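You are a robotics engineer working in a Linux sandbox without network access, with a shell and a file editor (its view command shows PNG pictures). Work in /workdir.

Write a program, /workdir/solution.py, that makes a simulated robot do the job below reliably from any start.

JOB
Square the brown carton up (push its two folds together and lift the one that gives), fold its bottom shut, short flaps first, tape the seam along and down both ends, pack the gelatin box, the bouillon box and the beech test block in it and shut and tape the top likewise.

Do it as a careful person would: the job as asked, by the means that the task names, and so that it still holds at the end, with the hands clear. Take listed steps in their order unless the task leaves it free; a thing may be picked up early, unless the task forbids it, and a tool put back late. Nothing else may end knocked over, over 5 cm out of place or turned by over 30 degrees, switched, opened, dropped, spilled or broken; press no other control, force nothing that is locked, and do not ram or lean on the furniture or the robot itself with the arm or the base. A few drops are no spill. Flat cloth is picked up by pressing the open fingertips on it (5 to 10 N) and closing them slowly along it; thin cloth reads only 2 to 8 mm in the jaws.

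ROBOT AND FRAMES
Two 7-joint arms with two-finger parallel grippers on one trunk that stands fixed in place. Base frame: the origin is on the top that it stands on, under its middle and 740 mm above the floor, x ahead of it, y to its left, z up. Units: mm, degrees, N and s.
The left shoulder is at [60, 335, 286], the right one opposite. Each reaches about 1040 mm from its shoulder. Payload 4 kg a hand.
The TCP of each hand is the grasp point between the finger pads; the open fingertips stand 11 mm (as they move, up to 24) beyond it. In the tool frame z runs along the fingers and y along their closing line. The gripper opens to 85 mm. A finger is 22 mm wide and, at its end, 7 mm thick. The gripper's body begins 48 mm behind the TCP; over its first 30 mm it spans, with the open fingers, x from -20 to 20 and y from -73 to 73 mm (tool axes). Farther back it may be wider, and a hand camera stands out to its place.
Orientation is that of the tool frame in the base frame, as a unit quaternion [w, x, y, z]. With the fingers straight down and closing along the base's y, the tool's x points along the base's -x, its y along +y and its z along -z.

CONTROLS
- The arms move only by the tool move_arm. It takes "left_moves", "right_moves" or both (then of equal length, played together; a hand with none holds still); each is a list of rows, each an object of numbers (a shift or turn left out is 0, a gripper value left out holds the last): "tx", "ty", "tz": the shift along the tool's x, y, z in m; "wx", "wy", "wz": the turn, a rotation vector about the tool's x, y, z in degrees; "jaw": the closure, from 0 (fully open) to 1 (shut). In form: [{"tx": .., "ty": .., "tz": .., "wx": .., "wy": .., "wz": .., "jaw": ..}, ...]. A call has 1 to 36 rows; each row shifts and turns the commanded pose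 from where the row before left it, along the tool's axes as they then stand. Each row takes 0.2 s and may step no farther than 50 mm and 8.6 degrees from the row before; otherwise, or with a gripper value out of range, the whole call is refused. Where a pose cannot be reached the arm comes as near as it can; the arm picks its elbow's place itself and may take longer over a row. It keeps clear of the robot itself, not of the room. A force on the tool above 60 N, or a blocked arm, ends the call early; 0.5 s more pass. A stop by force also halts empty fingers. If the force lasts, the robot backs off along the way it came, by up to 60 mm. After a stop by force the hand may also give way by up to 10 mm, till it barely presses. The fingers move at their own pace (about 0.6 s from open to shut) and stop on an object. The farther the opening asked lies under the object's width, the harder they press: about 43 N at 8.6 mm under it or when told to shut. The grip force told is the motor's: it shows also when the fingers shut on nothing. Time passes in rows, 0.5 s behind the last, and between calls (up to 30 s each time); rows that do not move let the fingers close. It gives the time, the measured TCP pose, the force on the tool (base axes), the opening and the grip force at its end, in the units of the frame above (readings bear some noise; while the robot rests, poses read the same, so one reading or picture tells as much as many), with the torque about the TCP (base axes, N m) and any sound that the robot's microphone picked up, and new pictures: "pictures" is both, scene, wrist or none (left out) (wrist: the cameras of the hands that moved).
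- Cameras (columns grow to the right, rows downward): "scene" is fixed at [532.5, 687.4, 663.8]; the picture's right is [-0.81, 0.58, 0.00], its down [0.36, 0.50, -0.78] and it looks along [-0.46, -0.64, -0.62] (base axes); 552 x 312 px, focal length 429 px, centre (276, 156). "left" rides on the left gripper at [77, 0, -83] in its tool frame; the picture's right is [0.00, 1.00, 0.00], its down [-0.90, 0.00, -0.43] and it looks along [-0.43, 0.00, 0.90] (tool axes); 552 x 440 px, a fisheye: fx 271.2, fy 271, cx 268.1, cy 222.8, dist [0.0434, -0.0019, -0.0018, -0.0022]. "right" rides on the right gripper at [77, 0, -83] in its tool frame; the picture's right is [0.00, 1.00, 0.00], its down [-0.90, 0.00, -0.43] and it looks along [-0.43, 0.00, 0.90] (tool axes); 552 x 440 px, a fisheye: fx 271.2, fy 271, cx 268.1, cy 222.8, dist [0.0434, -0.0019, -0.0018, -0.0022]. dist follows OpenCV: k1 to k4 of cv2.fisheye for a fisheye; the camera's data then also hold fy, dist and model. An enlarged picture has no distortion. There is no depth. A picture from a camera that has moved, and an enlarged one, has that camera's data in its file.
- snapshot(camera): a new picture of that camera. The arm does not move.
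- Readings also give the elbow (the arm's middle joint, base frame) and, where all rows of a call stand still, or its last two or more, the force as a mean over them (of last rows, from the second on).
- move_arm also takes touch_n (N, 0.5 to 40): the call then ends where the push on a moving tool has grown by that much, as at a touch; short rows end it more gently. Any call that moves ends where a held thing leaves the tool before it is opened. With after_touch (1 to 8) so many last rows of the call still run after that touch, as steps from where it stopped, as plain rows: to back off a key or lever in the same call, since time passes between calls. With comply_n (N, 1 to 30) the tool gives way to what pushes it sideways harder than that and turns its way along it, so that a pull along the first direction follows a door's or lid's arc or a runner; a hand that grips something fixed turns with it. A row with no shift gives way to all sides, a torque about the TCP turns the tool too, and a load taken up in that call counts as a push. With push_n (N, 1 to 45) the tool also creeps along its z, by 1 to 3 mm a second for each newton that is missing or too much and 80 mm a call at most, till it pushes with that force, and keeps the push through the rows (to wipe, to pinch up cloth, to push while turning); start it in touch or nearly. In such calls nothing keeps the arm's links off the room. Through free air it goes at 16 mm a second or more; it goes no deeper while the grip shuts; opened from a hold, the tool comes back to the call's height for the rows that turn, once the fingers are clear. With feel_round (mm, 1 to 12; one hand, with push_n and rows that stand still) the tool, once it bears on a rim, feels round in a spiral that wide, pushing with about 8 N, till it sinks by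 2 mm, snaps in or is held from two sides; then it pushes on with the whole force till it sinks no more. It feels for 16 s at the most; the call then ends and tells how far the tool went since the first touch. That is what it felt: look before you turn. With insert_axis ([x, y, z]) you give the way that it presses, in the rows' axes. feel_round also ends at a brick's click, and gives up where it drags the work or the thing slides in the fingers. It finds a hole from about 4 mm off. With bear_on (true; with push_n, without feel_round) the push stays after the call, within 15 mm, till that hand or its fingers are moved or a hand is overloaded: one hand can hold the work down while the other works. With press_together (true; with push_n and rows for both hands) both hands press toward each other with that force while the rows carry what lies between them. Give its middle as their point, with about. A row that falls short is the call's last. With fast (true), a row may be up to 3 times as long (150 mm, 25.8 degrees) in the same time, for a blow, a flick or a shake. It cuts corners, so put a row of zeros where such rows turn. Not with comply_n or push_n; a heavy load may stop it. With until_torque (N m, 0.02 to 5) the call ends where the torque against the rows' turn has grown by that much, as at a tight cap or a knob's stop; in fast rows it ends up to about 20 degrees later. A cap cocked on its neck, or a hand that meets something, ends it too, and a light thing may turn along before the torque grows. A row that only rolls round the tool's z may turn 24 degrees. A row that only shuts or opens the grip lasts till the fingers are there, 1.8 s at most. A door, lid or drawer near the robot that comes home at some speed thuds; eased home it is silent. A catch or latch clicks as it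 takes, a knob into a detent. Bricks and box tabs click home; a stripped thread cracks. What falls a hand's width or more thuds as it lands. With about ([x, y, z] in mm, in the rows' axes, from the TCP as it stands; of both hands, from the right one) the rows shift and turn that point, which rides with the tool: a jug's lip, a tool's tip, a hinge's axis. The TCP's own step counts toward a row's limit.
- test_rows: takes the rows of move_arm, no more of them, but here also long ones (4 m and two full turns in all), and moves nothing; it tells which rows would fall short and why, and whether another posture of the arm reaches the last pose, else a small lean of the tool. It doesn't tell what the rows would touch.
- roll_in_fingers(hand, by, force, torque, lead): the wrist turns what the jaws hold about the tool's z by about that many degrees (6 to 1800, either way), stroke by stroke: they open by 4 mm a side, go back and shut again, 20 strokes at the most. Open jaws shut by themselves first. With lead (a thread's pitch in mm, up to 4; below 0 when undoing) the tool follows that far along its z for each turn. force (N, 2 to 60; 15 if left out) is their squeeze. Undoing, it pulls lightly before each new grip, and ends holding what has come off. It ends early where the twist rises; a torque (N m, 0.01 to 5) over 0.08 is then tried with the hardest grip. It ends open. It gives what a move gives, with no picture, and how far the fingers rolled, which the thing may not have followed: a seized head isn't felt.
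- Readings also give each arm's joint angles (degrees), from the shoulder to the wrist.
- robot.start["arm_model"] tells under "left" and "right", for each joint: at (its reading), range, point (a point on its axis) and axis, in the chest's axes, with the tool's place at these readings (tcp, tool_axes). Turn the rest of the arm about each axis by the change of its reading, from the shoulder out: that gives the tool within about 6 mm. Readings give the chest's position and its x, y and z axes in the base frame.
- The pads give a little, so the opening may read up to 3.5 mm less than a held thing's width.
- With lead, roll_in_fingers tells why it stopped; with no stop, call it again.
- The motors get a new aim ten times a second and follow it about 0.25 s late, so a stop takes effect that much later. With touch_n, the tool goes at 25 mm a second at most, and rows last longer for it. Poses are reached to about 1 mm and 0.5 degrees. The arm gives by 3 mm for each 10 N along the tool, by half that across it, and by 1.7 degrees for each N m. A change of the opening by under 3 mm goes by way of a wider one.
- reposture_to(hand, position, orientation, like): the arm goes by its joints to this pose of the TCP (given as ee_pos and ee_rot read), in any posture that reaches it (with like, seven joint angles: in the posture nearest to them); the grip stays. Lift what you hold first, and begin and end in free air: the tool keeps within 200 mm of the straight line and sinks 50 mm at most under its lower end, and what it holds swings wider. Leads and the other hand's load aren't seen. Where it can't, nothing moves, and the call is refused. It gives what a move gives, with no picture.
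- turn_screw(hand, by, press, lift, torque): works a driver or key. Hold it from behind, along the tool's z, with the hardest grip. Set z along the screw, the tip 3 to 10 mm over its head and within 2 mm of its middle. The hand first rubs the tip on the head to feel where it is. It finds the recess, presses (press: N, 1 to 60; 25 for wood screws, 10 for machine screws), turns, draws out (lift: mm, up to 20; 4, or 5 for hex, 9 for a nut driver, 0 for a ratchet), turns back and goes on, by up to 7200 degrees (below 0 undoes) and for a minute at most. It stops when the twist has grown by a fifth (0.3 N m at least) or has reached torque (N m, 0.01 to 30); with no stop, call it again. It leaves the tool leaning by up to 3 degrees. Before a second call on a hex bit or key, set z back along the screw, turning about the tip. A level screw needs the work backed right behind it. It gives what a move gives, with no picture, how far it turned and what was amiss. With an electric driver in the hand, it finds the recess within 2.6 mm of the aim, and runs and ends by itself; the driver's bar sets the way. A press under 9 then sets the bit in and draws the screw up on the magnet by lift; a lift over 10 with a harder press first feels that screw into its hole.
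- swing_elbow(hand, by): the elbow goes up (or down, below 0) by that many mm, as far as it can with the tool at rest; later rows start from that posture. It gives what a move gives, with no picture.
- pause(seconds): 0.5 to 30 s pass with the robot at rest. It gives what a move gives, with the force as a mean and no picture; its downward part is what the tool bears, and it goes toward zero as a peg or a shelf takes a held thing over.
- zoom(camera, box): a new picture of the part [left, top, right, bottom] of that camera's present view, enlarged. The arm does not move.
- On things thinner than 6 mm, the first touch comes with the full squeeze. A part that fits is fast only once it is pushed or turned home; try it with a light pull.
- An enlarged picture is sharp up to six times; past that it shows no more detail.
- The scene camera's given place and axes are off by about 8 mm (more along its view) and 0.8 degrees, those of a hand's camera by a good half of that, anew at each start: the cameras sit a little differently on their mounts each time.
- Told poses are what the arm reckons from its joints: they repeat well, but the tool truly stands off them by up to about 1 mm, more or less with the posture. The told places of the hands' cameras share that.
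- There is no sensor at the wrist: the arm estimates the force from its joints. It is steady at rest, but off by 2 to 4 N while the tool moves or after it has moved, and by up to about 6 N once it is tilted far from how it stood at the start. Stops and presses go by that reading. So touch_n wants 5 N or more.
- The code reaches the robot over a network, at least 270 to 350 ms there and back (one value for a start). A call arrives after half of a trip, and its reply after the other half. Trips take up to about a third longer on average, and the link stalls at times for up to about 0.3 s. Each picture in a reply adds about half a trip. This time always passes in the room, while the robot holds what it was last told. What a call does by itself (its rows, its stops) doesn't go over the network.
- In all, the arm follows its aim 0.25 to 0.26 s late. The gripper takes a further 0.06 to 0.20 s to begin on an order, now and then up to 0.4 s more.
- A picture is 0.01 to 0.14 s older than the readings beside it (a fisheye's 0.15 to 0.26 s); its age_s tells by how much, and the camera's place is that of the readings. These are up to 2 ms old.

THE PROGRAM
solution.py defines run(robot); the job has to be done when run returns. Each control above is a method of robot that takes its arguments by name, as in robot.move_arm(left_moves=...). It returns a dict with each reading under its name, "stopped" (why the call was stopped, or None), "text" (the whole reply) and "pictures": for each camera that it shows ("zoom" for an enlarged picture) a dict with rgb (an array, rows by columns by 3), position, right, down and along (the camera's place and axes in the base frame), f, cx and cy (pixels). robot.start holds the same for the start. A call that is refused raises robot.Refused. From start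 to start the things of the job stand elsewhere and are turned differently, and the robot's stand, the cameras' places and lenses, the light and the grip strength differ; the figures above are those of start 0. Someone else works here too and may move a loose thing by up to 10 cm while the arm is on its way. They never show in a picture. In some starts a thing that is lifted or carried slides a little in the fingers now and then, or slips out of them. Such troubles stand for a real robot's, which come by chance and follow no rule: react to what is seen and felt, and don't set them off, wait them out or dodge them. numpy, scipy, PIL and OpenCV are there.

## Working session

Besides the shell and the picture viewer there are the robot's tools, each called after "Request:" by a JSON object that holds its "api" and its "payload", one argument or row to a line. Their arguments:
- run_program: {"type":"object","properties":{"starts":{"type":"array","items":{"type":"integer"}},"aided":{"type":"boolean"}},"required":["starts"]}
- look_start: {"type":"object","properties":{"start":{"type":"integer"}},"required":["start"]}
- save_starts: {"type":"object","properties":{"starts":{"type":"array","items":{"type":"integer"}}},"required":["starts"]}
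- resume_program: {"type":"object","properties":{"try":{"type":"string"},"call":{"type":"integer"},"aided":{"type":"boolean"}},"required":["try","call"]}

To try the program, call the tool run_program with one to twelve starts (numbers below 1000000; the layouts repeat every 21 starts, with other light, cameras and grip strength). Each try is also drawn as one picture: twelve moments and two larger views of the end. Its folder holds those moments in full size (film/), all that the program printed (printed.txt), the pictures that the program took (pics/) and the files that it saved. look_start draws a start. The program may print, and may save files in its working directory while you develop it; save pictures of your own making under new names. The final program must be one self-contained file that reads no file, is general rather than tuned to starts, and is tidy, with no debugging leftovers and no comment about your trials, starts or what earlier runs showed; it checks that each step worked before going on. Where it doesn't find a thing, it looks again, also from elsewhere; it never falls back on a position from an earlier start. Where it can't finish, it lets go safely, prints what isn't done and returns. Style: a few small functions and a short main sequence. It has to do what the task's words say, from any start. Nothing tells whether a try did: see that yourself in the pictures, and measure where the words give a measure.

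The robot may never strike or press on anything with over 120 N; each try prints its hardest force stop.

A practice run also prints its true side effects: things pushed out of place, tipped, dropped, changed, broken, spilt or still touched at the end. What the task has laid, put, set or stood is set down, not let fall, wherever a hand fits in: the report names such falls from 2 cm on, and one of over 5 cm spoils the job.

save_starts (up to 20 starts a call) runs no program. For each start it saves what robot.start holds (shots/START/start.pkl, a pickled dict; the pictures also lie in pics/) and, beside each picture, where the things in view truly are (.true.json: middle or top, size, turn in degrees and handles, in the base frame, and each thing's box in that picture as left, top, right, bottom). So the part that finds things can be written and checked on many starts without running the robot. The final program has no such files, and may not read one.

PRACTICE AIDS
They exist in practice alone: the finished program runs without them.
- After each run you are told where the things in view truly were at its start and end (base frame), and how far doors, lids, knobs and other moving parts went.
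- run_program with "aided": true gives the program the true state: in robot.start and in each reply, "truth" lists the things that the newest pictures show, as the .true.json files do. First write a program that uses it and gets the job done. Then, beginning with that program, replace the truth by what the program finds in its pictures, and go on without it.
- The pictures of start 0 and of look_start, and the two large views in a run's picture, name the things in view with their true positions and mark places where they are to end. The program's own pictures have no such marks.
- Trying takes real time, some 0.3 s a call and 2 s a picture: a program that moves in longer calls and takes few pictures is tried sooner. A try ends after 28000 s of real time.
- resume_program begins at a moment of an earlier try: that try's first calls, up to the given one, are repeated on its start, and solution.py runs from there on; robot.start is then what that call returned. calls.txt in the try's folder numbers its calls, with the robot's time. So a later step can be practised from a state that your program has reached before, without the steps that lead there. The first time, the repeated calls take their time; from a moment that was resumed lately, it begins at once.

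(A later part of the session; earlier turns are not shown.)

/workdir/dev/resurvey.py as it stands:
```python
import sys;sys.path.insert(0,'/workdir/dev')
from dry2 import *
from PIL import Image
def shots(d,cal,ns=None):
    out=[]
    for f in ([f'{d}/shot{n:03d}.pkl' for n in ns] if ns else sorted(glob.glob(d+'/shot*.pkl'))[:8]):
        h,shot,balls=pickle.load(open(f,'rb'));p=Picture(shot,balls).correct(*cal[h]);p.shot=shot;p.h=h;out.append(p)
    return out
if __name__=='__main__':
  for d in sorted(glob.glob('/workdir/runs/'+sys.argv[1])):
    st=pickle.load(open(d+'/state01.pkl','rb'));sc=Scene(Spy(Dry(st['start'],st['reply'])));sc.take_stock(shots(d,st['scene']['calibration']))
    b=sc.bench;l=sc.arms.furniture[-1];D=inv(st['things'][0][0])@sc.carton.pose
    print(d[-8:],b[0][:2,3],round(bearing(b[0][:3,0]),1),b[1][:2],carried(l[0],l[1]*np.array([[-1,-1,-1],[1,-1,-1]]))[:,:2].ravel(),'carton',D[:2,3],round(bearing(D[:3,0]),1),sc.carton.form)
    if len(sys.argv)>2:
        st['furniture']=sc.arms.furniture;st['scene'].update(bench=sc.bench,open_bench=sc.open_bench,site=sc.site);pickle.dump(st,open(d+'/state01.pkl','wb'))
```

Request:
{"api": "run_program", "payload": {
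  "starts": [1,4,5,6,7,8,10,11,13,15,17,18],
  "aided": true
}}

```text
start 1: the program ran to its end; ended at 67 s after 19 calls; force stops 0; side effects: none; picture: runs/042_start1/film.png
truly, at the start (base frame, mm): brown carton middle [142.0, 80.0, 2.0], turned 90.0 degrees; gelatin box middle [6.0, -207.0, 15.0], turned 13.0 degrees; brown carton inside top [187.0, 80.0, 79.0], turned 90.0 degrees; bouillon box middle [242.0, -248.0, 16.0], turned -101.0 degrees; beech test block middle [165.0, -89.0, 18.0], turned -133.0 degrees; brown carton back bottom flap middle [231.0, 230.0, 11.0], turned to 0.0 degrees (shut 90.0, open 0.0); brown carton front bottom flap middle [231.0, 80.0, 2.0], turned to 0.0 degrees (shut 90.0, open 0.0); brown carton left bottom flap middle [227.0, 45.0, 8.0], turned to 0.0 degrees (shut 90.0, open 0.0); brown carton back wall middle [142.0, 230.0, 11.0], turned to 178.0 degrees (shut 90.0, open 0.0); brown carton left wall middle [142.0, 45.0, 8.0], turned to 2.0 degrees (shut 90.0, open 0.0); brown carton back top flap middle [53.0, 230.0, 11.0], turned to 0.0 degrees (shut 90.0, open 0.0)
truly, at the end (base frame, mm): gelatin box middle [6.0, -207.0, 15.0], turned 13.0 degrees; brown carton inside top [187.0, 80.0, 79.0], turned 90.0 degrees; bouillon box middle [242.0, -248.0, 16.0], turned -101.0 degrees; beech test block middle [165.0, -89.0, 18.0], turned -133.0 degrees; brown carton back bottom flap middle [231.0, 230.0, 11.0], turned to 0.0 degrees (shut 90.0, open 0.0); brown carton left bottom flap middle [227.0, 45.0, 8.0], turned to 0.0 degrees (shut 90.0, open 0.0)
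truly, parts that move: brown carton back bottom flap turns from 90 (shut) to 0 (open) degrees: 0 at the start, 0 to 0 on the way, 0 at the end; brown carton front bottom flap turns from 90 (shut) to 0 (open) degrees: 0 at the start, 0 to 0 on the way, 0 at the end; brown carton left bottom flap turns from 90 (shut) to 0 (open) degrees: 0 at the start, 0 to 0 on the way, 0 at the end; brown carton back wall turns from 90 (shut) to 0 (open) degrees: 178 at the start, 178 to 178 on the way, 178 at the end; brown carton left wall turns from 90 (shut) to 0 (open) degrees: 2 at the start, 2 to 2 on the way, 2 at the end; brown carton back top flap turns from 90 (shut) to 0 (open) degrees: 0 at the start, 0 to 0 on the way, 0 at the end; brown carton front top flap turns from 90 (shut) to 0 (open) degrees: 0 at the start, 0 to 0 on the way, 0 at the end; brown carton left top flap turns from 90 (shut) to 0 (open) degrees: 0 at the start, 0 to 0 on the way, 0 at the end
reached 1 call 19 clock 67 real 98

start 4: the program ran to its end; ended at 66 s after 19 calls; force stops 0; side effects: none; picture: runs/042_start4/film.png
truly, at the start (base frame, mm): brown carton middle [44.0, 157.0, 2.0], turned 135.0 degrees; gelatin box middle [106.0, -141.0, 15.0], turned -169.0 degrees; brown carton inside top [75.0, 189.0, 79.0], turned 135.0 degrees; bouillon box middle [255.0, -91.0, 16.0], turned 54.0 degrees; beech test block middle [347.0, 49.0, 18.0], turned -17.0 degrees; brown carton left bottom flap middle [129.0, 192.0, 8.0], turned to 0.0 degrees (shut 90.0, open 0.0); brown carton left wall middle [69.0, 132.0, 8.0], turned to 2.0 degrees (shut 90.0, open 0.0); brown carton front bottom flap middle [107.0, 220.0, 2.0], turned to 0.0 degrees (shut 90.0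, open 0.0); brown carton left top flap middle [9.0, 72.0, 8.0], turned to 0.0 degrees (shut 90.0, open 0.0)
truly, at the end (base frame, mm): brown carton middle [44.0, 157.0, 2.0], turned 135.0 degrees; gelatin box middle [106.0, -141.0, 15.0], turned -169.0 degrees; brown carton inside top [75.0, 189.0, 79.0], turned 135.0 degrees; bouillon box middle [255.0, -91.0, 16.0], turned 54.0 degrees; beech test block middle [347.0, 49.0, 18.0], turned -17.0 degrees; blue drive gear middle [543.0, -469.0, 12.0], turned 155.0 degrees; brown carton left bottom flap middle [129.0, 192.0, 8.0], turned to 0.0 degrees (shut 90.0, open 0.0); brown carton front bottom flap middle [107.0, 220.0, 2.0], turned to 0.0 degrees (shut 90.0, open 0.0)
truly, parts that move: brown carton left bottom flap turns from 90 (shut) to 0 (open) degrees: 0 at the start, 0 to 0 on the way, 0 at the end; brown carton left wall turns from 90 (shut) to 0 (open) degrees: 2 at the start, 2 to 2 on the way, 2 at the end; brown carton front bottom flap turns from 90 (shut) to 0 (open) degrees: 0 at the start, 0 to 0 on the way, 0 at the end; brown carton left top flap turns from 90 (shut) to 0 (open) degrees: 0 at the start, 0 to 0 on the way, 0 at the end; brown carton back bottom flap turns from 90 (shut) to 0 (open) degrees: 0 at the start, 0 to 0 on the way, 0 at the end
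reached 1 call 19 clock 66 real 95

start 5: the program ran to its end; ended at 62 s after 19 calls; force stops 0; side effects: none; picture: runs/042_start5/film.png
truly, at the start (base frame, mm): brown carton middle [44.0, 157.0, 2.0], turned 135.0 degrees; gelatin box middle [94.0, -118.0, 15.0], turned -138.0 degrees; brown carton inside top [75.0, 189.0, 79.0], turned 135.0 degrees; bouillon box middle [330.0, -13.0, 16.0], turned 152.0 degrees; beech test block middle [222.0, 10.0, 18.0], turned -60.0 degrees; brown carton left bottom flap middle [129.0, 192.0, 8.0], turned to 0.0 degrees (shut 90.0, open 0.0); brown carton left wall middle [69.0, 132.0, 8.0], turned to 2.0 degrees (shut 90.0, open 0.0); brown carton front bottom flap middle [107.0, 220.0, 2.0], turned to 0.0 degrees (shut 90.0, open 0.0); brown carton left top flap middle [9.0, 72.0, 8.0], turned to 0.0 degrees (shut 90.0, open 0.0)
truly, at the end (base frame, mm): brown carton middle [44.0, 157.0, 2.0], turned 135.0 degrees; gelatin box middle [94.0, -118.0, 15.0], turned -138.0 degrees; brown carton inside top [75.0, 189.0, 79.0], turned 135.0 degrees; bouillon box middle [330.0, -13.0, 16.0], turned 152.0 degrees; beech test block middle [222.0, 10.0, 18.0], turned -60.0 degrees; blue drive gear middle [543.0, -469.0, 12.0], turned 155.0 degrees; brown carton left bottom flap middle [129.0, 192.0, 8.0], turned to 0.0 degrees (shut 90.0, open 0.0); brown carton front bottom flap middle [107.0, 220.0, 2.0], turned to 0.0 degrees (shut 90.0, open 0.0)
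truly, parts that move: brown carton left bottom flap turns from 90 (shut) to 0 (open) degrees: 0 at the start, 0 to 0 on the way, 0 at the end; brown carton left wall turns from 90 (shut) to 0 (open) degrees: 2 at the start, 2 to 2 on the way, 2 at the end; brown carton front bottom flap turns from 90 (shut) to 0 (open) degrees: 0 at the start, 0 to 0 on the way, 0 at the end; brown carton left top flap turns from 90 (shut) to 0 (open) degrees: 0 at the start, 0 to 0 on the way, 0 at the end; brown carton back bottom flap turns from 90 (shut) to 0 (open) degrees: 0 at the start, 0 to 0 on the way, 0 at the end
reached 1 call 19 clock 62 real 98

start 6: the program ran to its end; ended at 69 s after 19 calls; force stops 0; side effects: none; picture: runs/042_start6/film.png
truly, at the start (base frame, mm): brown carton middle [142.0, 80.0, 2.0], turned 90.0 degrees; gelatin box middle [50.0, -135.0, 15.0], turned -3.0 degrees; brown carton inside top [187.0, 80.0, 79.0], turned 90.0 degrees; bouillon box middle [192.0, -244.0, 16.0], turned -69.0 degrees; beech test block middle [163.0, -70.0, 18.0], turned -13.0 degrees; brown carton back bottom flap middle [231.0, 230.0, 11.0], turned to 0.0 degrees (shut 90.0, open 0.0); brown carton front bottom flap middle [231.0, 80.0, 2.0], turned to 0.0 degrees (shut 90.0, open 0.0); brown carton left bottom flap middle [227.0, 45.0, 8.0], turned to 0.0 degrees (shut 90.0, open 0.0); brown carton back wall middle [142.0, 230.0, 11.0], turned to 178.0 degrees (shut 90.0, open 0.0); brown carton left wall middle [142.0, 45.0, 8.0], turned to 2.0 degrees (shut 90.0, open 0.0)
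truly, at the end (base frame, mm): gelatin box middle [50.0, -135.0, 15.0], turned -3.0 degrees; brown carton inside top [187.0, 80.0, 79.0], turned 90.0 degrees; bouillon box middle [192.0, -244.0, 16.0], turned -69.0 degrees; beech test block middle [163.0, -70.0, 18.0], turned -13.0 degrees; brown carton back bottom flap middle [231.0, 230.0, 11.0], turned to 0.0 degrees (shut 90.0, open 0.0); brown carton front bottom flap middle [231.0, 80.0, 2.0], turned to 0.0 degrees (shut 90.0, open 0.0); brown carton left bottom flap middle [227.0, 45.0, 8.0], turned to 0.0 degrees (shut 90.0, open 0.0); brown carton back wall middle [142.0, 230.0, 11.0], turned to 178.0 degrees (shut 90.0, open 0.0); brown carton left wall middle [142.0, 45.0, 8.0], turned to 2.0 degrees (shut 90.0, open 0.0)
truly, parts that move: brown carton back bottom flap turns from 90 (shut) to 0 (open) degrees: 0 at the start, 0 to 0 on the way, 0 at the end; brown carton front bottom flap turns from 90 (shut) to 0 (open) degrees: 0 at the start, 0 to 0 on the way, 0 at the end; brown carton left bottom flap turns from 90 (shut) to 0 (open) degrees: 0 at the start, 0 to 0 on the way, 0 at the end; brown carton back wall turns from 90 (shut) to 0 (open) degrees: 178 at the start, 178 to 178 on the way, 178 at the end; brown carton left wall turns from 90 (shut) to 0 (open) degrees: 2 at the start, 2 to 2 on the way, 2 at the end; brown carton back top flap turns from 90 (shut) to 0 (open) degrees: 0 at the start, 0 to 0 on the way, 0 at the end; brown carton front top flap turns from 90 (shut) to 0 (open) degrees: 0 at the start, 0 to 0 on the way, 0 at the end; brown carton left top flap turns from 90 (shut) to 0 (open) degrees: 0 at the start, 0 to 0 on the way, 0 at the end
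reached 1 call 19 clock 68 real 99

start 7: the program ran to its end; ended at 63 s after 19 calls; force stops 0; side effects: none; picture: runs/042_start7/film.png
truly, at the start (base frame, mm): brown carton middle [44.0, 157.0, 2.0], turned 135.0 degrees; gelatin box middle [79.0, -136.0, 15.0], turned -146.0 degrees; brown carton inside top [75.0, 189.0, 79.0], turned 135.0 degrees; bouillon box middle [189.0, 43.0, 16.0], turned -66.0 degrees; beech test block middle [326.0, 57.0, 18.0], turned 140.0 degrees; brown carton left bottom flap middle [129.0, 192.0, 8.0], turned to 0.0 degrees (shut 90.0, open 0.0); brown carton left wall middle [69.0, 132.0, 8.0], turned to 2.0 degrees (shut 90.0, open 0.0); brown carton front bottom flap middle [107.0, 220.0, 2.0], turned to 0.0 degrees (shut 90.0, open 0.0); brown carton left top flap middle [9.0, 72.0, 8.0], turned to 0.0 degrees (shut 90.0, open 0.0)
truly, at the end (base frame, mm): gelatin box middle [79.0, -136.0, 15.0], turned -146.0 degrees; brown carton inside top [75.0, 189.0, 79.0], turned 135.0 degrees; bouillon box middle [189.0, 43.0, 16.0], turned -66.0 degrees; beech test block middle [326.0, 57.0, 18.0], turned 140.0 degrees; blue drive gear middle [543.0, -469.0, 12.0], turned 155.0 degrees; brown carton left bottom flap middle [129.0, 192.0, 8.0], turned to 0.0 degrees (shut 90.0, open 0.0); brown carton front bottom flap middle [107.0, 220.0, 2.0], turned to 0.0 degrees (shut 90.0, open 0.0)
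truly, parts that move: brown carton left bottom flap turns from 90 (shut) to 0 (open) degrees: 0 at the start, 0 to 0 on the way, 0 at the end; brown carton left wall turns from 90 (shut) to 0 (open) degrees: 2 at the start, 2 to 2 on the way, 2 at the end; brown carton front bottom flap turns from 90 (shut) to 0 (open) degrees: 0 at the start, 0 to 0 on the way, 0 at the end; brown carton left top flap turns from 90 (shut) to 0 (open) degrees: 0 at the start, 0 to 0 on the way, 0 at the end; brown carton back bottom flap turns from 90 (shut) to 0 (open) degrees: 0 at the start, 0 to 0 on the way, 0 at the end
reached 1 call 19 clock 62 real 88

start 8: the program ran to its end; ended at 67 s after 20 calls; force stops 0; side effects: none; picture: runs/042_start8/film.png
truly, at the start (base frame, mm): brown carton middle [44.0, 157.0, 2.0], turned 135.0 degrees; gelatin box middle [130.0, -167.0, 15.0], turned 44.0 degrees; brown carton inside top [75.0, 189.0, 79.0], turned 135.0 degrees; bouillon box middle [168.0, 11.0, 16.0], turned -40.0 degrees; beech test block middle [233.0, -69.0, 18.0], turned 69.0 degrees; brown carton left bottom flap middle [129.0, 192.0, 8.0], turned to 0.0 degrees (shut 90.0, open 0.0); brown carton left wall middle [69.0, 132.0, 8.0], turned to 2.0 degrees (shut 90.0, open 0.0); brown carton front bottom flap middle [107.0, 220.0, 2.0], turned to 0.0 degrees (shut 90.0, open 0.0)
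truly, at the end (base frame, mm): brown carton middle [44.0, 157.0, 2.0], turned 135.0 degrees; gelatin box middle [130.0, -167.0, 15.0], turned 44.0 degrees; brown carton inside top [75.0, 189.0, 79.0], turned 135.0 degrees; bouillon box middle [168.0, 11.0, 16.0], turned -40.0 degrees; beech test block middle [233.0, -69.0, 18.0], turned 69.0 degrees; blue drive gear middle [542.0, -469.0, 12.0], turned 155.0 degrees; brown carton left bottom flap middle [129.0, 192.0, 8.0], turned to 0.0 degrees (shut 90.0, open 0.0); brown carton front bottom flap middle [107.0, 220.0, 2.0], turned to 0.0 degrees (shut 90.0, open 0.0)
truly, parts that move: brown carton left bottom flap turns from 90 (shut) to 0 (open) degrees: 0 at the start, 0 to 0 on the way, 0 at the end; brown carton left wall turns from 90 (shut) to 0 (open) degrees: 2 at the start, 2 to 2 on the way, 2 at the end; brown carton front bottom flap turns from 90 (shut) to 0 (open) degrees: 0 at the start, 0 to 0 on the way, 0 at the end; brown carton left top flap turns from 90 (shut) to 0 (open) degrees: 0 at the start, 0 to 0 on the way, 0 at the end; brown carton back bottom flap turns from 90 (shut) to 0 (open) degrees: 0 at the start, 0 to 0 on the way, 0 at the end
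reached 1 call 20 clock 66 real 104

start 10: the program ran to its end; ended at 66 s after 19 calls; force stops 0; side effects: none; picture: runs/042_start10/film.png
truly, at the start (base frame, mm): brown carton middle [44.0, 157.0, 2.0], turned 135.0 degrees; gelatin box middle [100.0, -170.0, 15.0], turned 27.0 degrees; brown carton inside top [75.0, 189.0, 79.0], turned 135.0 degrees; bouillon box middle [196.0, -2.0, 16.0], turned 80.0 degrees; beech test block middle [302.0, 76.0, 18.0], turned 50.0 degrees; brown carton left bottom flap middle [129.0, 192.0, 8.0], turned to 0.0 degrees (shut 90.0, open 0.0); brown carton left wall middle [69.0, 132.0, 8.0], turned to 2.0 degrees (shut 90.0, open 0.0); brown carton front bottom flap middle [107.0, 220.0, 2.0], turned to 0.0 degrees (shut 90.0, open 0.0); brown carton left top flap middle [9.0, 72.0, 8.0], turned to 0.0 degrees (shut 90.0, open 0.0)
truly, at the end (base frame, mm): brown carton middle [44.0, 157.0, 2.0], turned 135.0 degrees; gelatin box middle [100.0, -170.0, 15.0], turned 27.0 degrees; brown carton inside top [75.0, 189.0, 79.0], turned 135.0 degrees; bouillon box middle [196.0, -2.0, 16.0], turned 80.0 degrees; beech test block middle [302.0, 76.0, 18.0], turned 50.0 degrees; blue drive gear middle [543.0, -469.0, 12.0], turned 155.0 degrees; brown carton left bottom flap middle [129.0, 192.0, 8.0], turned to 0.0 degrees (shut 90.0, open 0.0); brown carton front bottom flap middle [107.0, 220.0, 2.0], turned to 0.0 degrees (shut 90.0, open 0.0)
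truly, parts that move: brown carton left bottom flap turns from 90 (shut) to 0 (open) degrees: 0 at the start, 0 to 0 on the way, 0 at the end; brown carton left wall turns from 90 (shut) to 0 (open) degrees: 2 at the start, 2 to 2 on the way, 2 at the end; brown carton front bottom flap turns from 90 (shut) to 0 (open) degrees: 0 at the start, 0 to 0 on the way, 0 at the end; brown carton left top flap turns from 90 (shut) to 0 (open) degrees: 0 at the start, 0 to 0 on the way, 0 at the end; brown carton back bottom flap turns from 90 (shut) to 0 (open) degrees: 0 at the start, 0 to 0 on the way, 0 at the end
reached 1 call 19 clock 66 real 103

start 11: the program ran to its end; ended at 68 s after 19 calls; force stops 0; side effects: none; picture: runs/042_start11/film.png
truly, at the start (base frame, mm): brown carton middle [142.0, 80.0, 2.0], turned 90.0 degrees; gelatin box middle [-5.0, -224.0, 15.0], turned -79.0 degrees; brown carton inside top [187.0, 80.0, 79.0], turned 90.0 degrees; bouillon box middle [128.0, -230.0, 16.0], turned 30.0 degrees; beech test block middle [217.0, -94.0, 18.0], turned -16.0 degrees; brown carton back bottom flap middle [231.0, 230.0, 11.0], turned to 0.0 degrees (shut 90.0, open 0.0); brown carton front bottom flap middle [231.0, 80.0, 2.0], turned to 0.0 degrees (shut 90.0, open 0.0); brown carton left bottom flap middle [227.0, 45.0, 8.0], turned to 0.0 degrees (shut 90.0, open 0.0); brown carton back wall middle [142.0, 230.0, 11.0], turned to 178.0 degrees (shut 90.0, open 0.0); brown carton left wall middle [142.0, 45.0, 8.0], turned to 2.0 degrees (shut 90.0, open 0.0)
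truly, at the end (base frame, mm): gelatin box middle [-5.0, -224.0, 15.0], turned -79.0 degrees; brown carton inside top [187.0, 80.0, 79.0], turned 90.0 degrees; bouillon box middle [128.0, -230.0, 16.0], turned 30.0 degrees; beech test block middle [217.0, -94.0, 18.0], turned -16.0 degrees; brown carton back bottom flap middle [231.0, 230.0, 11.0], turned to 0.0 degrees (shut 90.0, open 0.0); brown carton left bottom flap middle [227.0, 45.0, 8.0], turned to 0.0 degrees (shut 90.0, open 0.0)
truly, parts that move: brown carton back bottom flap turns from 90 (shut) to 0 (open) degrees: 0 at the start, 0 to 0 on the way, 0 at the end; brown carton front bottom flap turns from 90 (shut) to 0 (open) degrees: 0 at the start, 0 to 0 on the way, 0 at the end; brown carton left bottom flap turns from 90 (shut) to 0 (open) degrees: 0 at the start, 0 to 0 on the way, 0 at the end; brown carton back wall turns from 90 (shut) to 0 (open) degrees: 178 at the start, 178 to 178 on the way, 178 at the end; brown carton left wall turns from 90 (shut) to 0 (open) degrees: 2 at the start, 2 to 2 on the way, 2 at the end; brown carton back top flap turns from 90 (shut) to 0 (open) degrees: 0 at the start, 0 to 0 on the way, 0 at the end; brown carton front top flap turns from 90 (shut) to 0 (open) degrees: 0 at the start, 0 to 0 on the way, 0 at the end; brown carton left top flap turns from 90 (shut) to 0 (open) degrees: 0 at the start, 0 to 0 on the way, 0 at the end
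reached 1 call 19 clock 67 real 97

start 13: the program ran to its end; ended at 64 s after 19 calls; force stops 0; side effects: none; picture: runs/042_start13/film.png
truly, at the start (base frame, mm): brown carton middle [44.0, 157.0, 2.0], turned 135.0 degrees; gelatin box middle [83.0, -147.0, 15.0], turned 171.0 degrees; brown carton inside top [75.0, 189.0, 79.0], turned 135.0 degrees; bouillon box middle [156.0, -78.0, 16.0], turned 109.0 degrees; beech test block middle [344.0, 2.0, 18.0], turned -120.0 degrees; brown carton left bottom flap middle [129.0, 192.0, 8.0], turned to 0.0 degrees (shut 90.0, open 0.0); brown carton left wall middle [69.0, 132.0, 8.0], turned to 2.0 degrees (shut 90.0, open 0.0); brown carton front bottom flap middle [107.0, 220.0, 2.0], turned to 0.0 degrees (shut 90.0, open 0.0); brown carton left top flap middle [9.0, 72.0, 8.0], turned to 0.0 degrees (shut 90.0, open 0.0)
truly, at the end (base frame, mm): brown carton middle [44.0, 157.0, 2.0], turned 135.0 degrees; gelatin box middle [83.0, -147.0, 15.0], turned 171.0 degrees; brown carton inside top [75.0, 189.0, 79.0], turned 135.0 degrees; bouillon box middle [156.0, -78.0, 16.0], turned 109.0 degrees; beech test block middle [344.0, 2.0, 18.0], turned -120.0 degrees; blue drive gear middle [543.0, -469.0, 12.0], turned 155.0 degrees; brown carton left bottom flap middle [129.0, 192.0, 8.0], turned to 0.0 degrees (shut 90.0, open 0.0); brown carton front bottom flap middle [107.0, 220.0, 2.0], turned to 0.0 degrees (shut 90.0, open 0.0)
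truly, parts that move: brown carton left bottom flap turns from 90 (shut) to 0 (open) degrees: 0 at the start, 0 to 0 on the way, 0 at the end; brown carton left wall turns from 90 (shut) to 0 (open) degrees: 2 at the start, 2 to 2 on the way, 2 at the end; brown carton front bottom flap turns from 90 (shut) to 0 (open) degrees: 0 at the start, 0 to 0 on the way, 0 at the end; brown carton left top flap turns from 90 (shut) to 0 (open) degrees: 0 at the start, 0 to 0 on the way, 0 at the end; brown carton back bottom flap turns from 90 (shut) to 0 (open) degrees: 0 at the start, 0 to 0 on the way, 0 at the end
reached 1 call 19 clock 63 real 104

start 15: the program ran to its end; ended at 69 s after 19 calls; force stops 0; side effects: none; picture: runs/042_start15/film.png
truly, at the start (base frame, mm): brown carton middle [142.0, 80.0, 2.0], turned 90.0 degrees; gelatin box middle [152.0, -93.0, 15.0], turned -51.0 degrees; brown carton inside top [187.0, 80.0, 79.0], turned 90.0 degrees; bouillon box middle [252.0, -159.0, 16.0], turned 101.0 degrees; beech test block middle [145.0, -243.0, 18.0], turned 4.0 degrees; brown carton back bottom flap middle [231.0, 230.0, 11.0], turned to 0.0 degrees (shut 90.0, open 0.0); brown carton front bottom flap middle [231.0, 80.0, 2.0], turned to 0.0 degrees (shut 90.0, open 0.0); brown carton left bottom flap middle [227.0, 45.0, 8.0], turned to 0.0 degrees (shut 90.0, open 0.0); brown carton right bottom flap middle [227.0, 265.0, 4.0], turned to -0.0 degrees (shut 90.0, open 0.0); brown carton back wall middle [142.0, 230.0, 11.0], turned to 178.0 degrees (shut 90.0, open 0.0); brown carton left wall middle [142.0, 45.0, 8.0], turned to 2.0 degrees (shut 90.0, open 0.0); brown carton right wall middle [142.0,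 265.0, 4.0], turned to 2.0 degrees (shut 90.0, open 0.0)
truly, at the end (base frame, mm): gelatin box middle [152.0, -93.0, 15.0], turned -51.0 degrees; brown carton inside top [187.0, 80.0, 79.0], turned 90.0 degrees; bouillon box middle [252.0, -159.0, 16.0], turned 101.0 degrees; beech test block middle [145.0, -243.0, 18.0], turned 4.0 degrees; brown carton right bottom flap middle [227.0, 265.0, 4.0], turned to -0.0 degrees (shut 90.0, open 0.0); brown carton back bottom flap middle [231.0, 230.0, 11.0], turned to 0.0 degrees (shut 90.0, open 0.0); brown carton left bottom flap middle [227.0, 45.0, 8.0], turned to 0.0 degrees (shut 90.0, open 0.0)
truly, parts that move: brown carton back bottom flap turns from 90 (shut) to 0 (open) degrees: 0 at the start, 0 to 0 on the way, 0 at the end; brown carton front bottom flap turns from 90 (shut) to 0 (open) degrees: 0 at the start, 0 to 0 on the way, 0 at the end; brown carton left bottom flap turns from 90 (shut) to 0 (open) degrees: 0 at the start, 0 to 0 on the way, 0 at the end; brown carton right bottom flap turns from 90 (shut) to 0 (open) degrees: -0 at the start, -0 to -0 on the way, -0 at the end; brown carton back wall turns from 90 (shut) to 0 (open) degrees: 178 at the start, 178 to 178 on the way, 178 at the end; brown carton left wall turns from 90 (shut) to 0 (open) degrees: 2 at the start, 2 to 2 on the way, 2 at the end; brown carton right wall turns from 90 (shut) to 0 (open) degrees: 2 at the start, 2 to 2 on the way, 2 at the end; brown carton back top flap turns from 90 (shut) to 0 (open) degrees: 0 at the start, 0 to 0 on the way, 0 at the end
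reached 1 call 19 clock 68 real 103

start 17: the program ran to its end; ended at 63 s after 19 calls; force stops 0; side effects: none; picture: runs/042_start17/film.png
truly, at the start (base frame, mm): brown carton middle [44.0, 157.0, 2.0], turned 135.0 degrees; gelatin box middle [98.0, -120.0, 15.0], turned -146.0 degrees; brown carton inside top [75.0, 189.0, 79.0], turned 135.0 degrees; bouillon box middle [217.0, 15.0, 16.0], turned 35.0 degrees; beech test block middle [313.0, 72.0, 18.0], turned -79.0 degrees; brown carton left bottom flap middle [129.0, 192.0, 8.0], turned to 0.0 degrees (shut 90.0, open 0.0); brown carton left wall middle [69.0, 132.0, 8.0], turned to 2.0 degrees (shut 90.0, open 0.0); brown carton front bottom flap middle [107.0, 220.0, 2.0], turned to 0.0 degrees (shut 90.0, open 0.0)
truly, at the end (base frame, mm): brown carton middle [44.0, 157.0, 2.0], turned 135.0 degrees; gelatin box middle [98.0, -120.0, 15.0], turned -146.0 degrees; brown carton inside top [75.0, 189.0, 79.0], turned 135.0 degrees; bouillon box middle [217.0, 15.0, 16.0], turned 35.0 degrees; beech test block middle [313.0, 72.0, 18.0], turned -79.0 degrees; blue drive gear middle [542.0, -469.0, 12.0], turned 155.0 degrees; brown carton left bottom flap middle [129.0, 192.0, 8.0], turned to 0.0 degrees (shut 90.0, open 0.0); brown carton front bottom flap middle [107.0, 220.0, 2.0], turned to 0.0 degrees (shut 90.0, open 0.0)
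truly, parts that move: brown carton left bottom flap turns from 90 (shut) to 0 (open) degrees: 0 at the start, 0 to 0 on the way, 0 at the end; brown carton left wall turns from 90 (shut) to 0 (open) degrees: 2 at the start, 2 to 2 on the way, 2 at the end; brown carton front bottom flap turns from 90 (shut) to 0 (open) degrees: 0 at the start, 0 to 0 on the way, 0 at the end; brown carton left top flap turns from 90 (shut) to 0 (open) degrees: 0 at the start, 0 to 0 on the way, 0 at the end; brown carton back bottom flap turns from 90 (shut) to 0 (open) degrees: 0 at the start, 0 to 0 on the way, 0 at the end
reached 1 call 19 clock 62 real 90

start 18: the program ran to its end; ended at 63 s after 19 calls; force stops 0; side effects: none; picture: runs/042_start18/film.png
truly, at the start (base frame, mm): brown carton middle [44.0, 157.0, 2.0], turned 135.0 degrees; gelatin box middle [133.0, -175.0, 15.0], turned 8.0 degrees; brown carton inside top [75.0, 189.0, 79.0], turned 135.0 degrees; bouillon box middle [279.0, -71.0, 16.0], turned -33.0 degrees; beech test block middle [132.0, -54.0, 18.0], turned 53.0 degrees; brown carton left bottom flap middle [129.0, 192.0, 8.0], turned to 0.0 degrees (shut 90.0, open 0.0); brown carton left wall middle [69.0, 132.0, 8.0], turned to 2.0 degrees (shut 90.0, open 0.0); brown carton front bottom flap middle [107.0, 220.0, 2.0], turned to 0.0 degrees (shut 90.0, open 0.0)
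truly, at the end (base frame, mm): brown carton middle [44.0, 157.0, 2.0], turned 135.0 degrees; gelatin box middle [133.0, -175.0, 15.0], turned 8.0 degrees; brown carton inside top [75.0, 189.0, 79.0], turned 135.0 degrees; bouillon box middle [279.0, -71.0, 16.0], turned -33.0 degrees; beech test block middle [132.0, -54.0, 18.0], turned 53.0 degrees; blue drive gear middle [543.0, -469.0, 12.0], turned 155.0 degrees; brown carton left bottom flap middle [129.0, 192.0, 8.0], turned to 0.0 degrees (shut 90.0, open 0.0); brown carton front bottom flap middle [107.0, 220.0, 2.0], turned to 0.0 degrees (shut 90.0, open 0.0)
truly, parts that move: brown carton left bottom flap turns from 90 (shut) to 0 (open) degrees: 0 at the start, 0 to 0 on the way, 0 at the end; brown carton left wall turns from 90 (shut) to 0 (open) degrees: 2 at the start, 2 to 2 on the way, 2 at the end; brown carton front bottom flap turns from 90 (shut) to 0 (open) degrees: 0 at the start, 0 to 0 on the way, 0 at the end; brown carton left top flap turns from 90 (shut) to 0 (open) degrees: 0 at the start, 0 to 0 on the way, 0 at the end; brown carton back bottom flap turns from 90 (shut) to 0 (open) degrees: 0 at the start, 0 to 0 on the way, 0 at the end
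reached 1 call 19 clock 63 real 104
```

```bash
cd /workdir; for n in carton 'tape gun'; do grep -h "^see $n" runs/042*/log.txt | sed 's/\[4, .*\] ok/ok/; s/true form.*//' ; done; grep -h "^see [gb]" runs/042*/log.txt | sed 's/.*ERR//; s/true.*//' | tr '\n' ' '; python3 dev/resurvey.py '042*' | cut -c1-80
```

```text
see carton ok=True q=[0.97, 0.03] 1.2s at [142.  155.5] 90.0 [2. 0. 0.] ERR [0.5 0. ] -0.0 
see carton ok=True q=[0.97, 0.0] 1.2s at [ -9.5 210.5] 134.5 [2. 0. 0.] ERR [0.7 0. ] -0.5 
see carton ok=True q=[0.98, 0.03] 1.1s at [140. 158.] 90.0 [2. 0. 0.] ERR [3. 2.] -0.0 
see carton ok=True q=[0.97, 0.0] 1.2s at [-12. 211.] 135.2 [2. 0. 0.] ERR [2.8 1.4] 0.2 
see carton ok=True q=[0.98, 0.0] 1.2s at [140.5 156.5] 89.7 [2. 0. 0.] ERR [1.5 1.5] -0.3 
see carton ok=True q=[0.98, 0.0] 1.1s at [ -9.5 209.5] 134.5 [2. 0. 0.] ERR [-0.   0.7] -0.5 
see carton ok=True q=[0.97, 0.0] 1.3s at [-11. 210.] 134.5 [2. 0. 0.] ERR [1.4 1.4] -0.5 
see carton ok=True q=[0.98, 0.0] 1.1s at [-10.5 210. ] 135.2 [2. 0. 0.] ERR [1.1 1.1] 0.2 
see carton ok=True q=[0.98, 0.01] 1.2s at [-11.5 209.5] 135.0 [2. 0. 0.] ERR [1.4 2.1] -0.0 
see carton ok=True q=[0.97, 0.05] 1.1s at [141.  155.5] 89.7 [2. 0. 0.] ERR [0.5 1. ] -0.3 
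see carton ok=True q=[0.97, 0.0] 1.1s at [ -9.5 209. ] 135.0 [2. 0. 0.] ERR [-0.4  1.1] -0.0 
see carton [5, 7, 9, 11, 14, 16, 18, 20] ok=True q=[0.98, 0.0] 1.2s at [ -9. 210.] 135.0 [2. 0. 0.] ERR [-0.  0.] -0.0 
see tape gun ok=True q=[0.81, -0.18] 0.9s at [179.5 532.1] -169.5 [] ERR [3.5 2. ] 0.5 
see tape gun ok=True q=[0.72, -0.1] 0.9s at [-246.4  502.1] -126.0 []
see tape gun ok=True q=[0.87, -0.21] 0.9s at [175.5 535.6] -169.5 [] ERR [ 6.9 -2.2] 0.5 
see tape gun ok=True q=[0.74, -0.09] 0.9s at [-251.7  504.3] -125.5 []
see tape gun ok=True q=[0.82, -0.21] 0.9s at [178.5 533.6] -170.5 [] ERR [4.2 0.3] -0.5 
see tape gun ok=True q=[0.77, -0.11] 0.9s at [-249.4  501.1] -126.0 []
see tape gun ok=True q=[0.74, -0.1] 0.9s at [-247.7  498.8] -125.5 []
see tape gun ok=True q=[0.76, -0.1] 0.8s at [-250.9  505.6] -125.2 []
see tape gun ok=True q=[0.76, -0.1] 0.9s at [-252.2  502.8] -126.0 []
see tape gun ok=True q=[0.85, -0.2] 0.9s at [179.  531.4] -170.5 [] ERR [4.2 2.5] -0.5 
see tape gun ok=True q=[0.72, -0.08] 0.9s at [-245.7  500.3] -126.0 []
see tape gun [5, 7, 9, 11, 14, 16, 18, 20] ok=True q=[0.74, -0.11] 0.9s at [-248.4  502.1] -126.3 []
 [-1.9  0.4] 1.7   [-1.3  1.3] 3.0   [-0.3  1.1] 1.0   [-0. -0.] 0.8   [0.4 0.6] -0.5   [0. 0.] 0.0   [0. 0.] 1.3   [ 0.4 -1.4] -0.8   [ 0.3 -1. ] 0.2   [-1.1  0.3] 1.5   [-1.  -1.3] 2.2   [-1.   1.7] 1.7   [-0.6 -0.8] 1.3   [-0.1 -0.5] 0.2   [-0.1 -1. ] 0.5   [1.  0.5] 0.5   [0.6 0.8] -1.5   [ 0.5 -0.1] -1.0   [ 1.  -0.1] 0.5   [-1.1 -0.1] -0.0   [-0.7  0.1] 2.8   [0.6 0.4] -0.3   [-0.7  0.1] -0.7   [0.7 1.2] 1.5   [ 0.1 -1.4] 0.5   [-1.7 -2.1] 4.2   [-0.4  0.2] 0.5   [-0.4 -1. ] 1.0   [-0.4 -0.9] -1.0  see beech test block [4, 6, 8, 10, 13, 15, 17, 19] ok=False q=[0.3, 0.03] 0.8s  [-0.8  0.6] 0.2   [ 1.2 -1.1] -1.3   [ 0.7 -0.1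] -1.0   [0.7 0. ] 1.5   [ 0.6 -0.8] 0.5   [0.5 0.2] 1.0  2_start1 [-24. 176.] 90.0 [600. 352.] [-144.  -48. -144.  416.] carton [0.5 0. ]
_start10 [-131.   105.2] 134.2 [595.5 354.3] [ -69.4 -129.8 -392.   202.3] carto
_start11 [-25.1 178.7] 90.4 [605.2 355.2] [-143.5  -39.7 -147.1  416.4] carton [
_start13 [-139.2  107.4] 134.6 [600.9 354.6] [ -72.7 -132.5 -405.5  205.2] carto
_start15 [-28. 176.] 90.0 [600. 356.] [-144.  -40. -144.  424.] carton [1.5 1.5]
_start17 [-135.8  104. ] 134.6 [596.2 354.6] [ -72.7 -132.5 -405.5  205.2] carto
_start18 [-137.4  105.7] 134.6 [592.9 354.6] [ -69.6 -129.4 -398.5  204.3] carto
2_start4 [-135.5  107.9] 134.2 [601.  355.7] [ -72.7 -133.  -399.1  203.1] carto
2_start5 [-139.1  107.6] 134.2 [604.6 358.5] [ -72.7 -133.  -399.1  203.1] cartoTraceback (most recent call last):
  File "/workdir/dev/resurvey.py", line 11, in <module>
    st=pickle.load(open(d+'/state01.pkl','rb'));sc=Scene(Spy(Dry(st['start'],st['reply'])));sc.take_stock(shots(d,st['scene']['calibration']))
                                                                                            ~~~~~~~~~~~~~^^^^^^^^^^^^^^^^^^^^^^^^^^^^^^^^^^^^^
  File "/workdir/src/e_scene.py", line 80, in take_stock
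    self.find(thing, pictures)
    ~~~~~~~~~^^^^^^^^^^^^^^^^^
  File "/workdir/src/e_scene.py", line 175, in find
    if self.recognise(thing, [self.picture_from(h, T) for T in survey_views(h)]):
                              ~~~~~~~~~~~~~~~~~^^^^^^
  File "/workdir/src/e_scene.py", line 59, in picture_from
    return self.picture(h)
           ~~~~~~~~~~~~^^^
  File "/workdir/src/e_scene.py", line 54, in picture
    shot = self.robot.snapshot(camera=h)["pictures"][h]
           ~~~~~~~~~~~~~~~~~~~^^^^^^^^^^
  File "/workdir/src/z_dev.py", line 21, in snapshot
    s.n += 1; r = s.r.snapshot(camera=camera)
                  ^^^^^^^^^^^^
AttributeError: 'Dry' object has no attribute 'snapshot'
```

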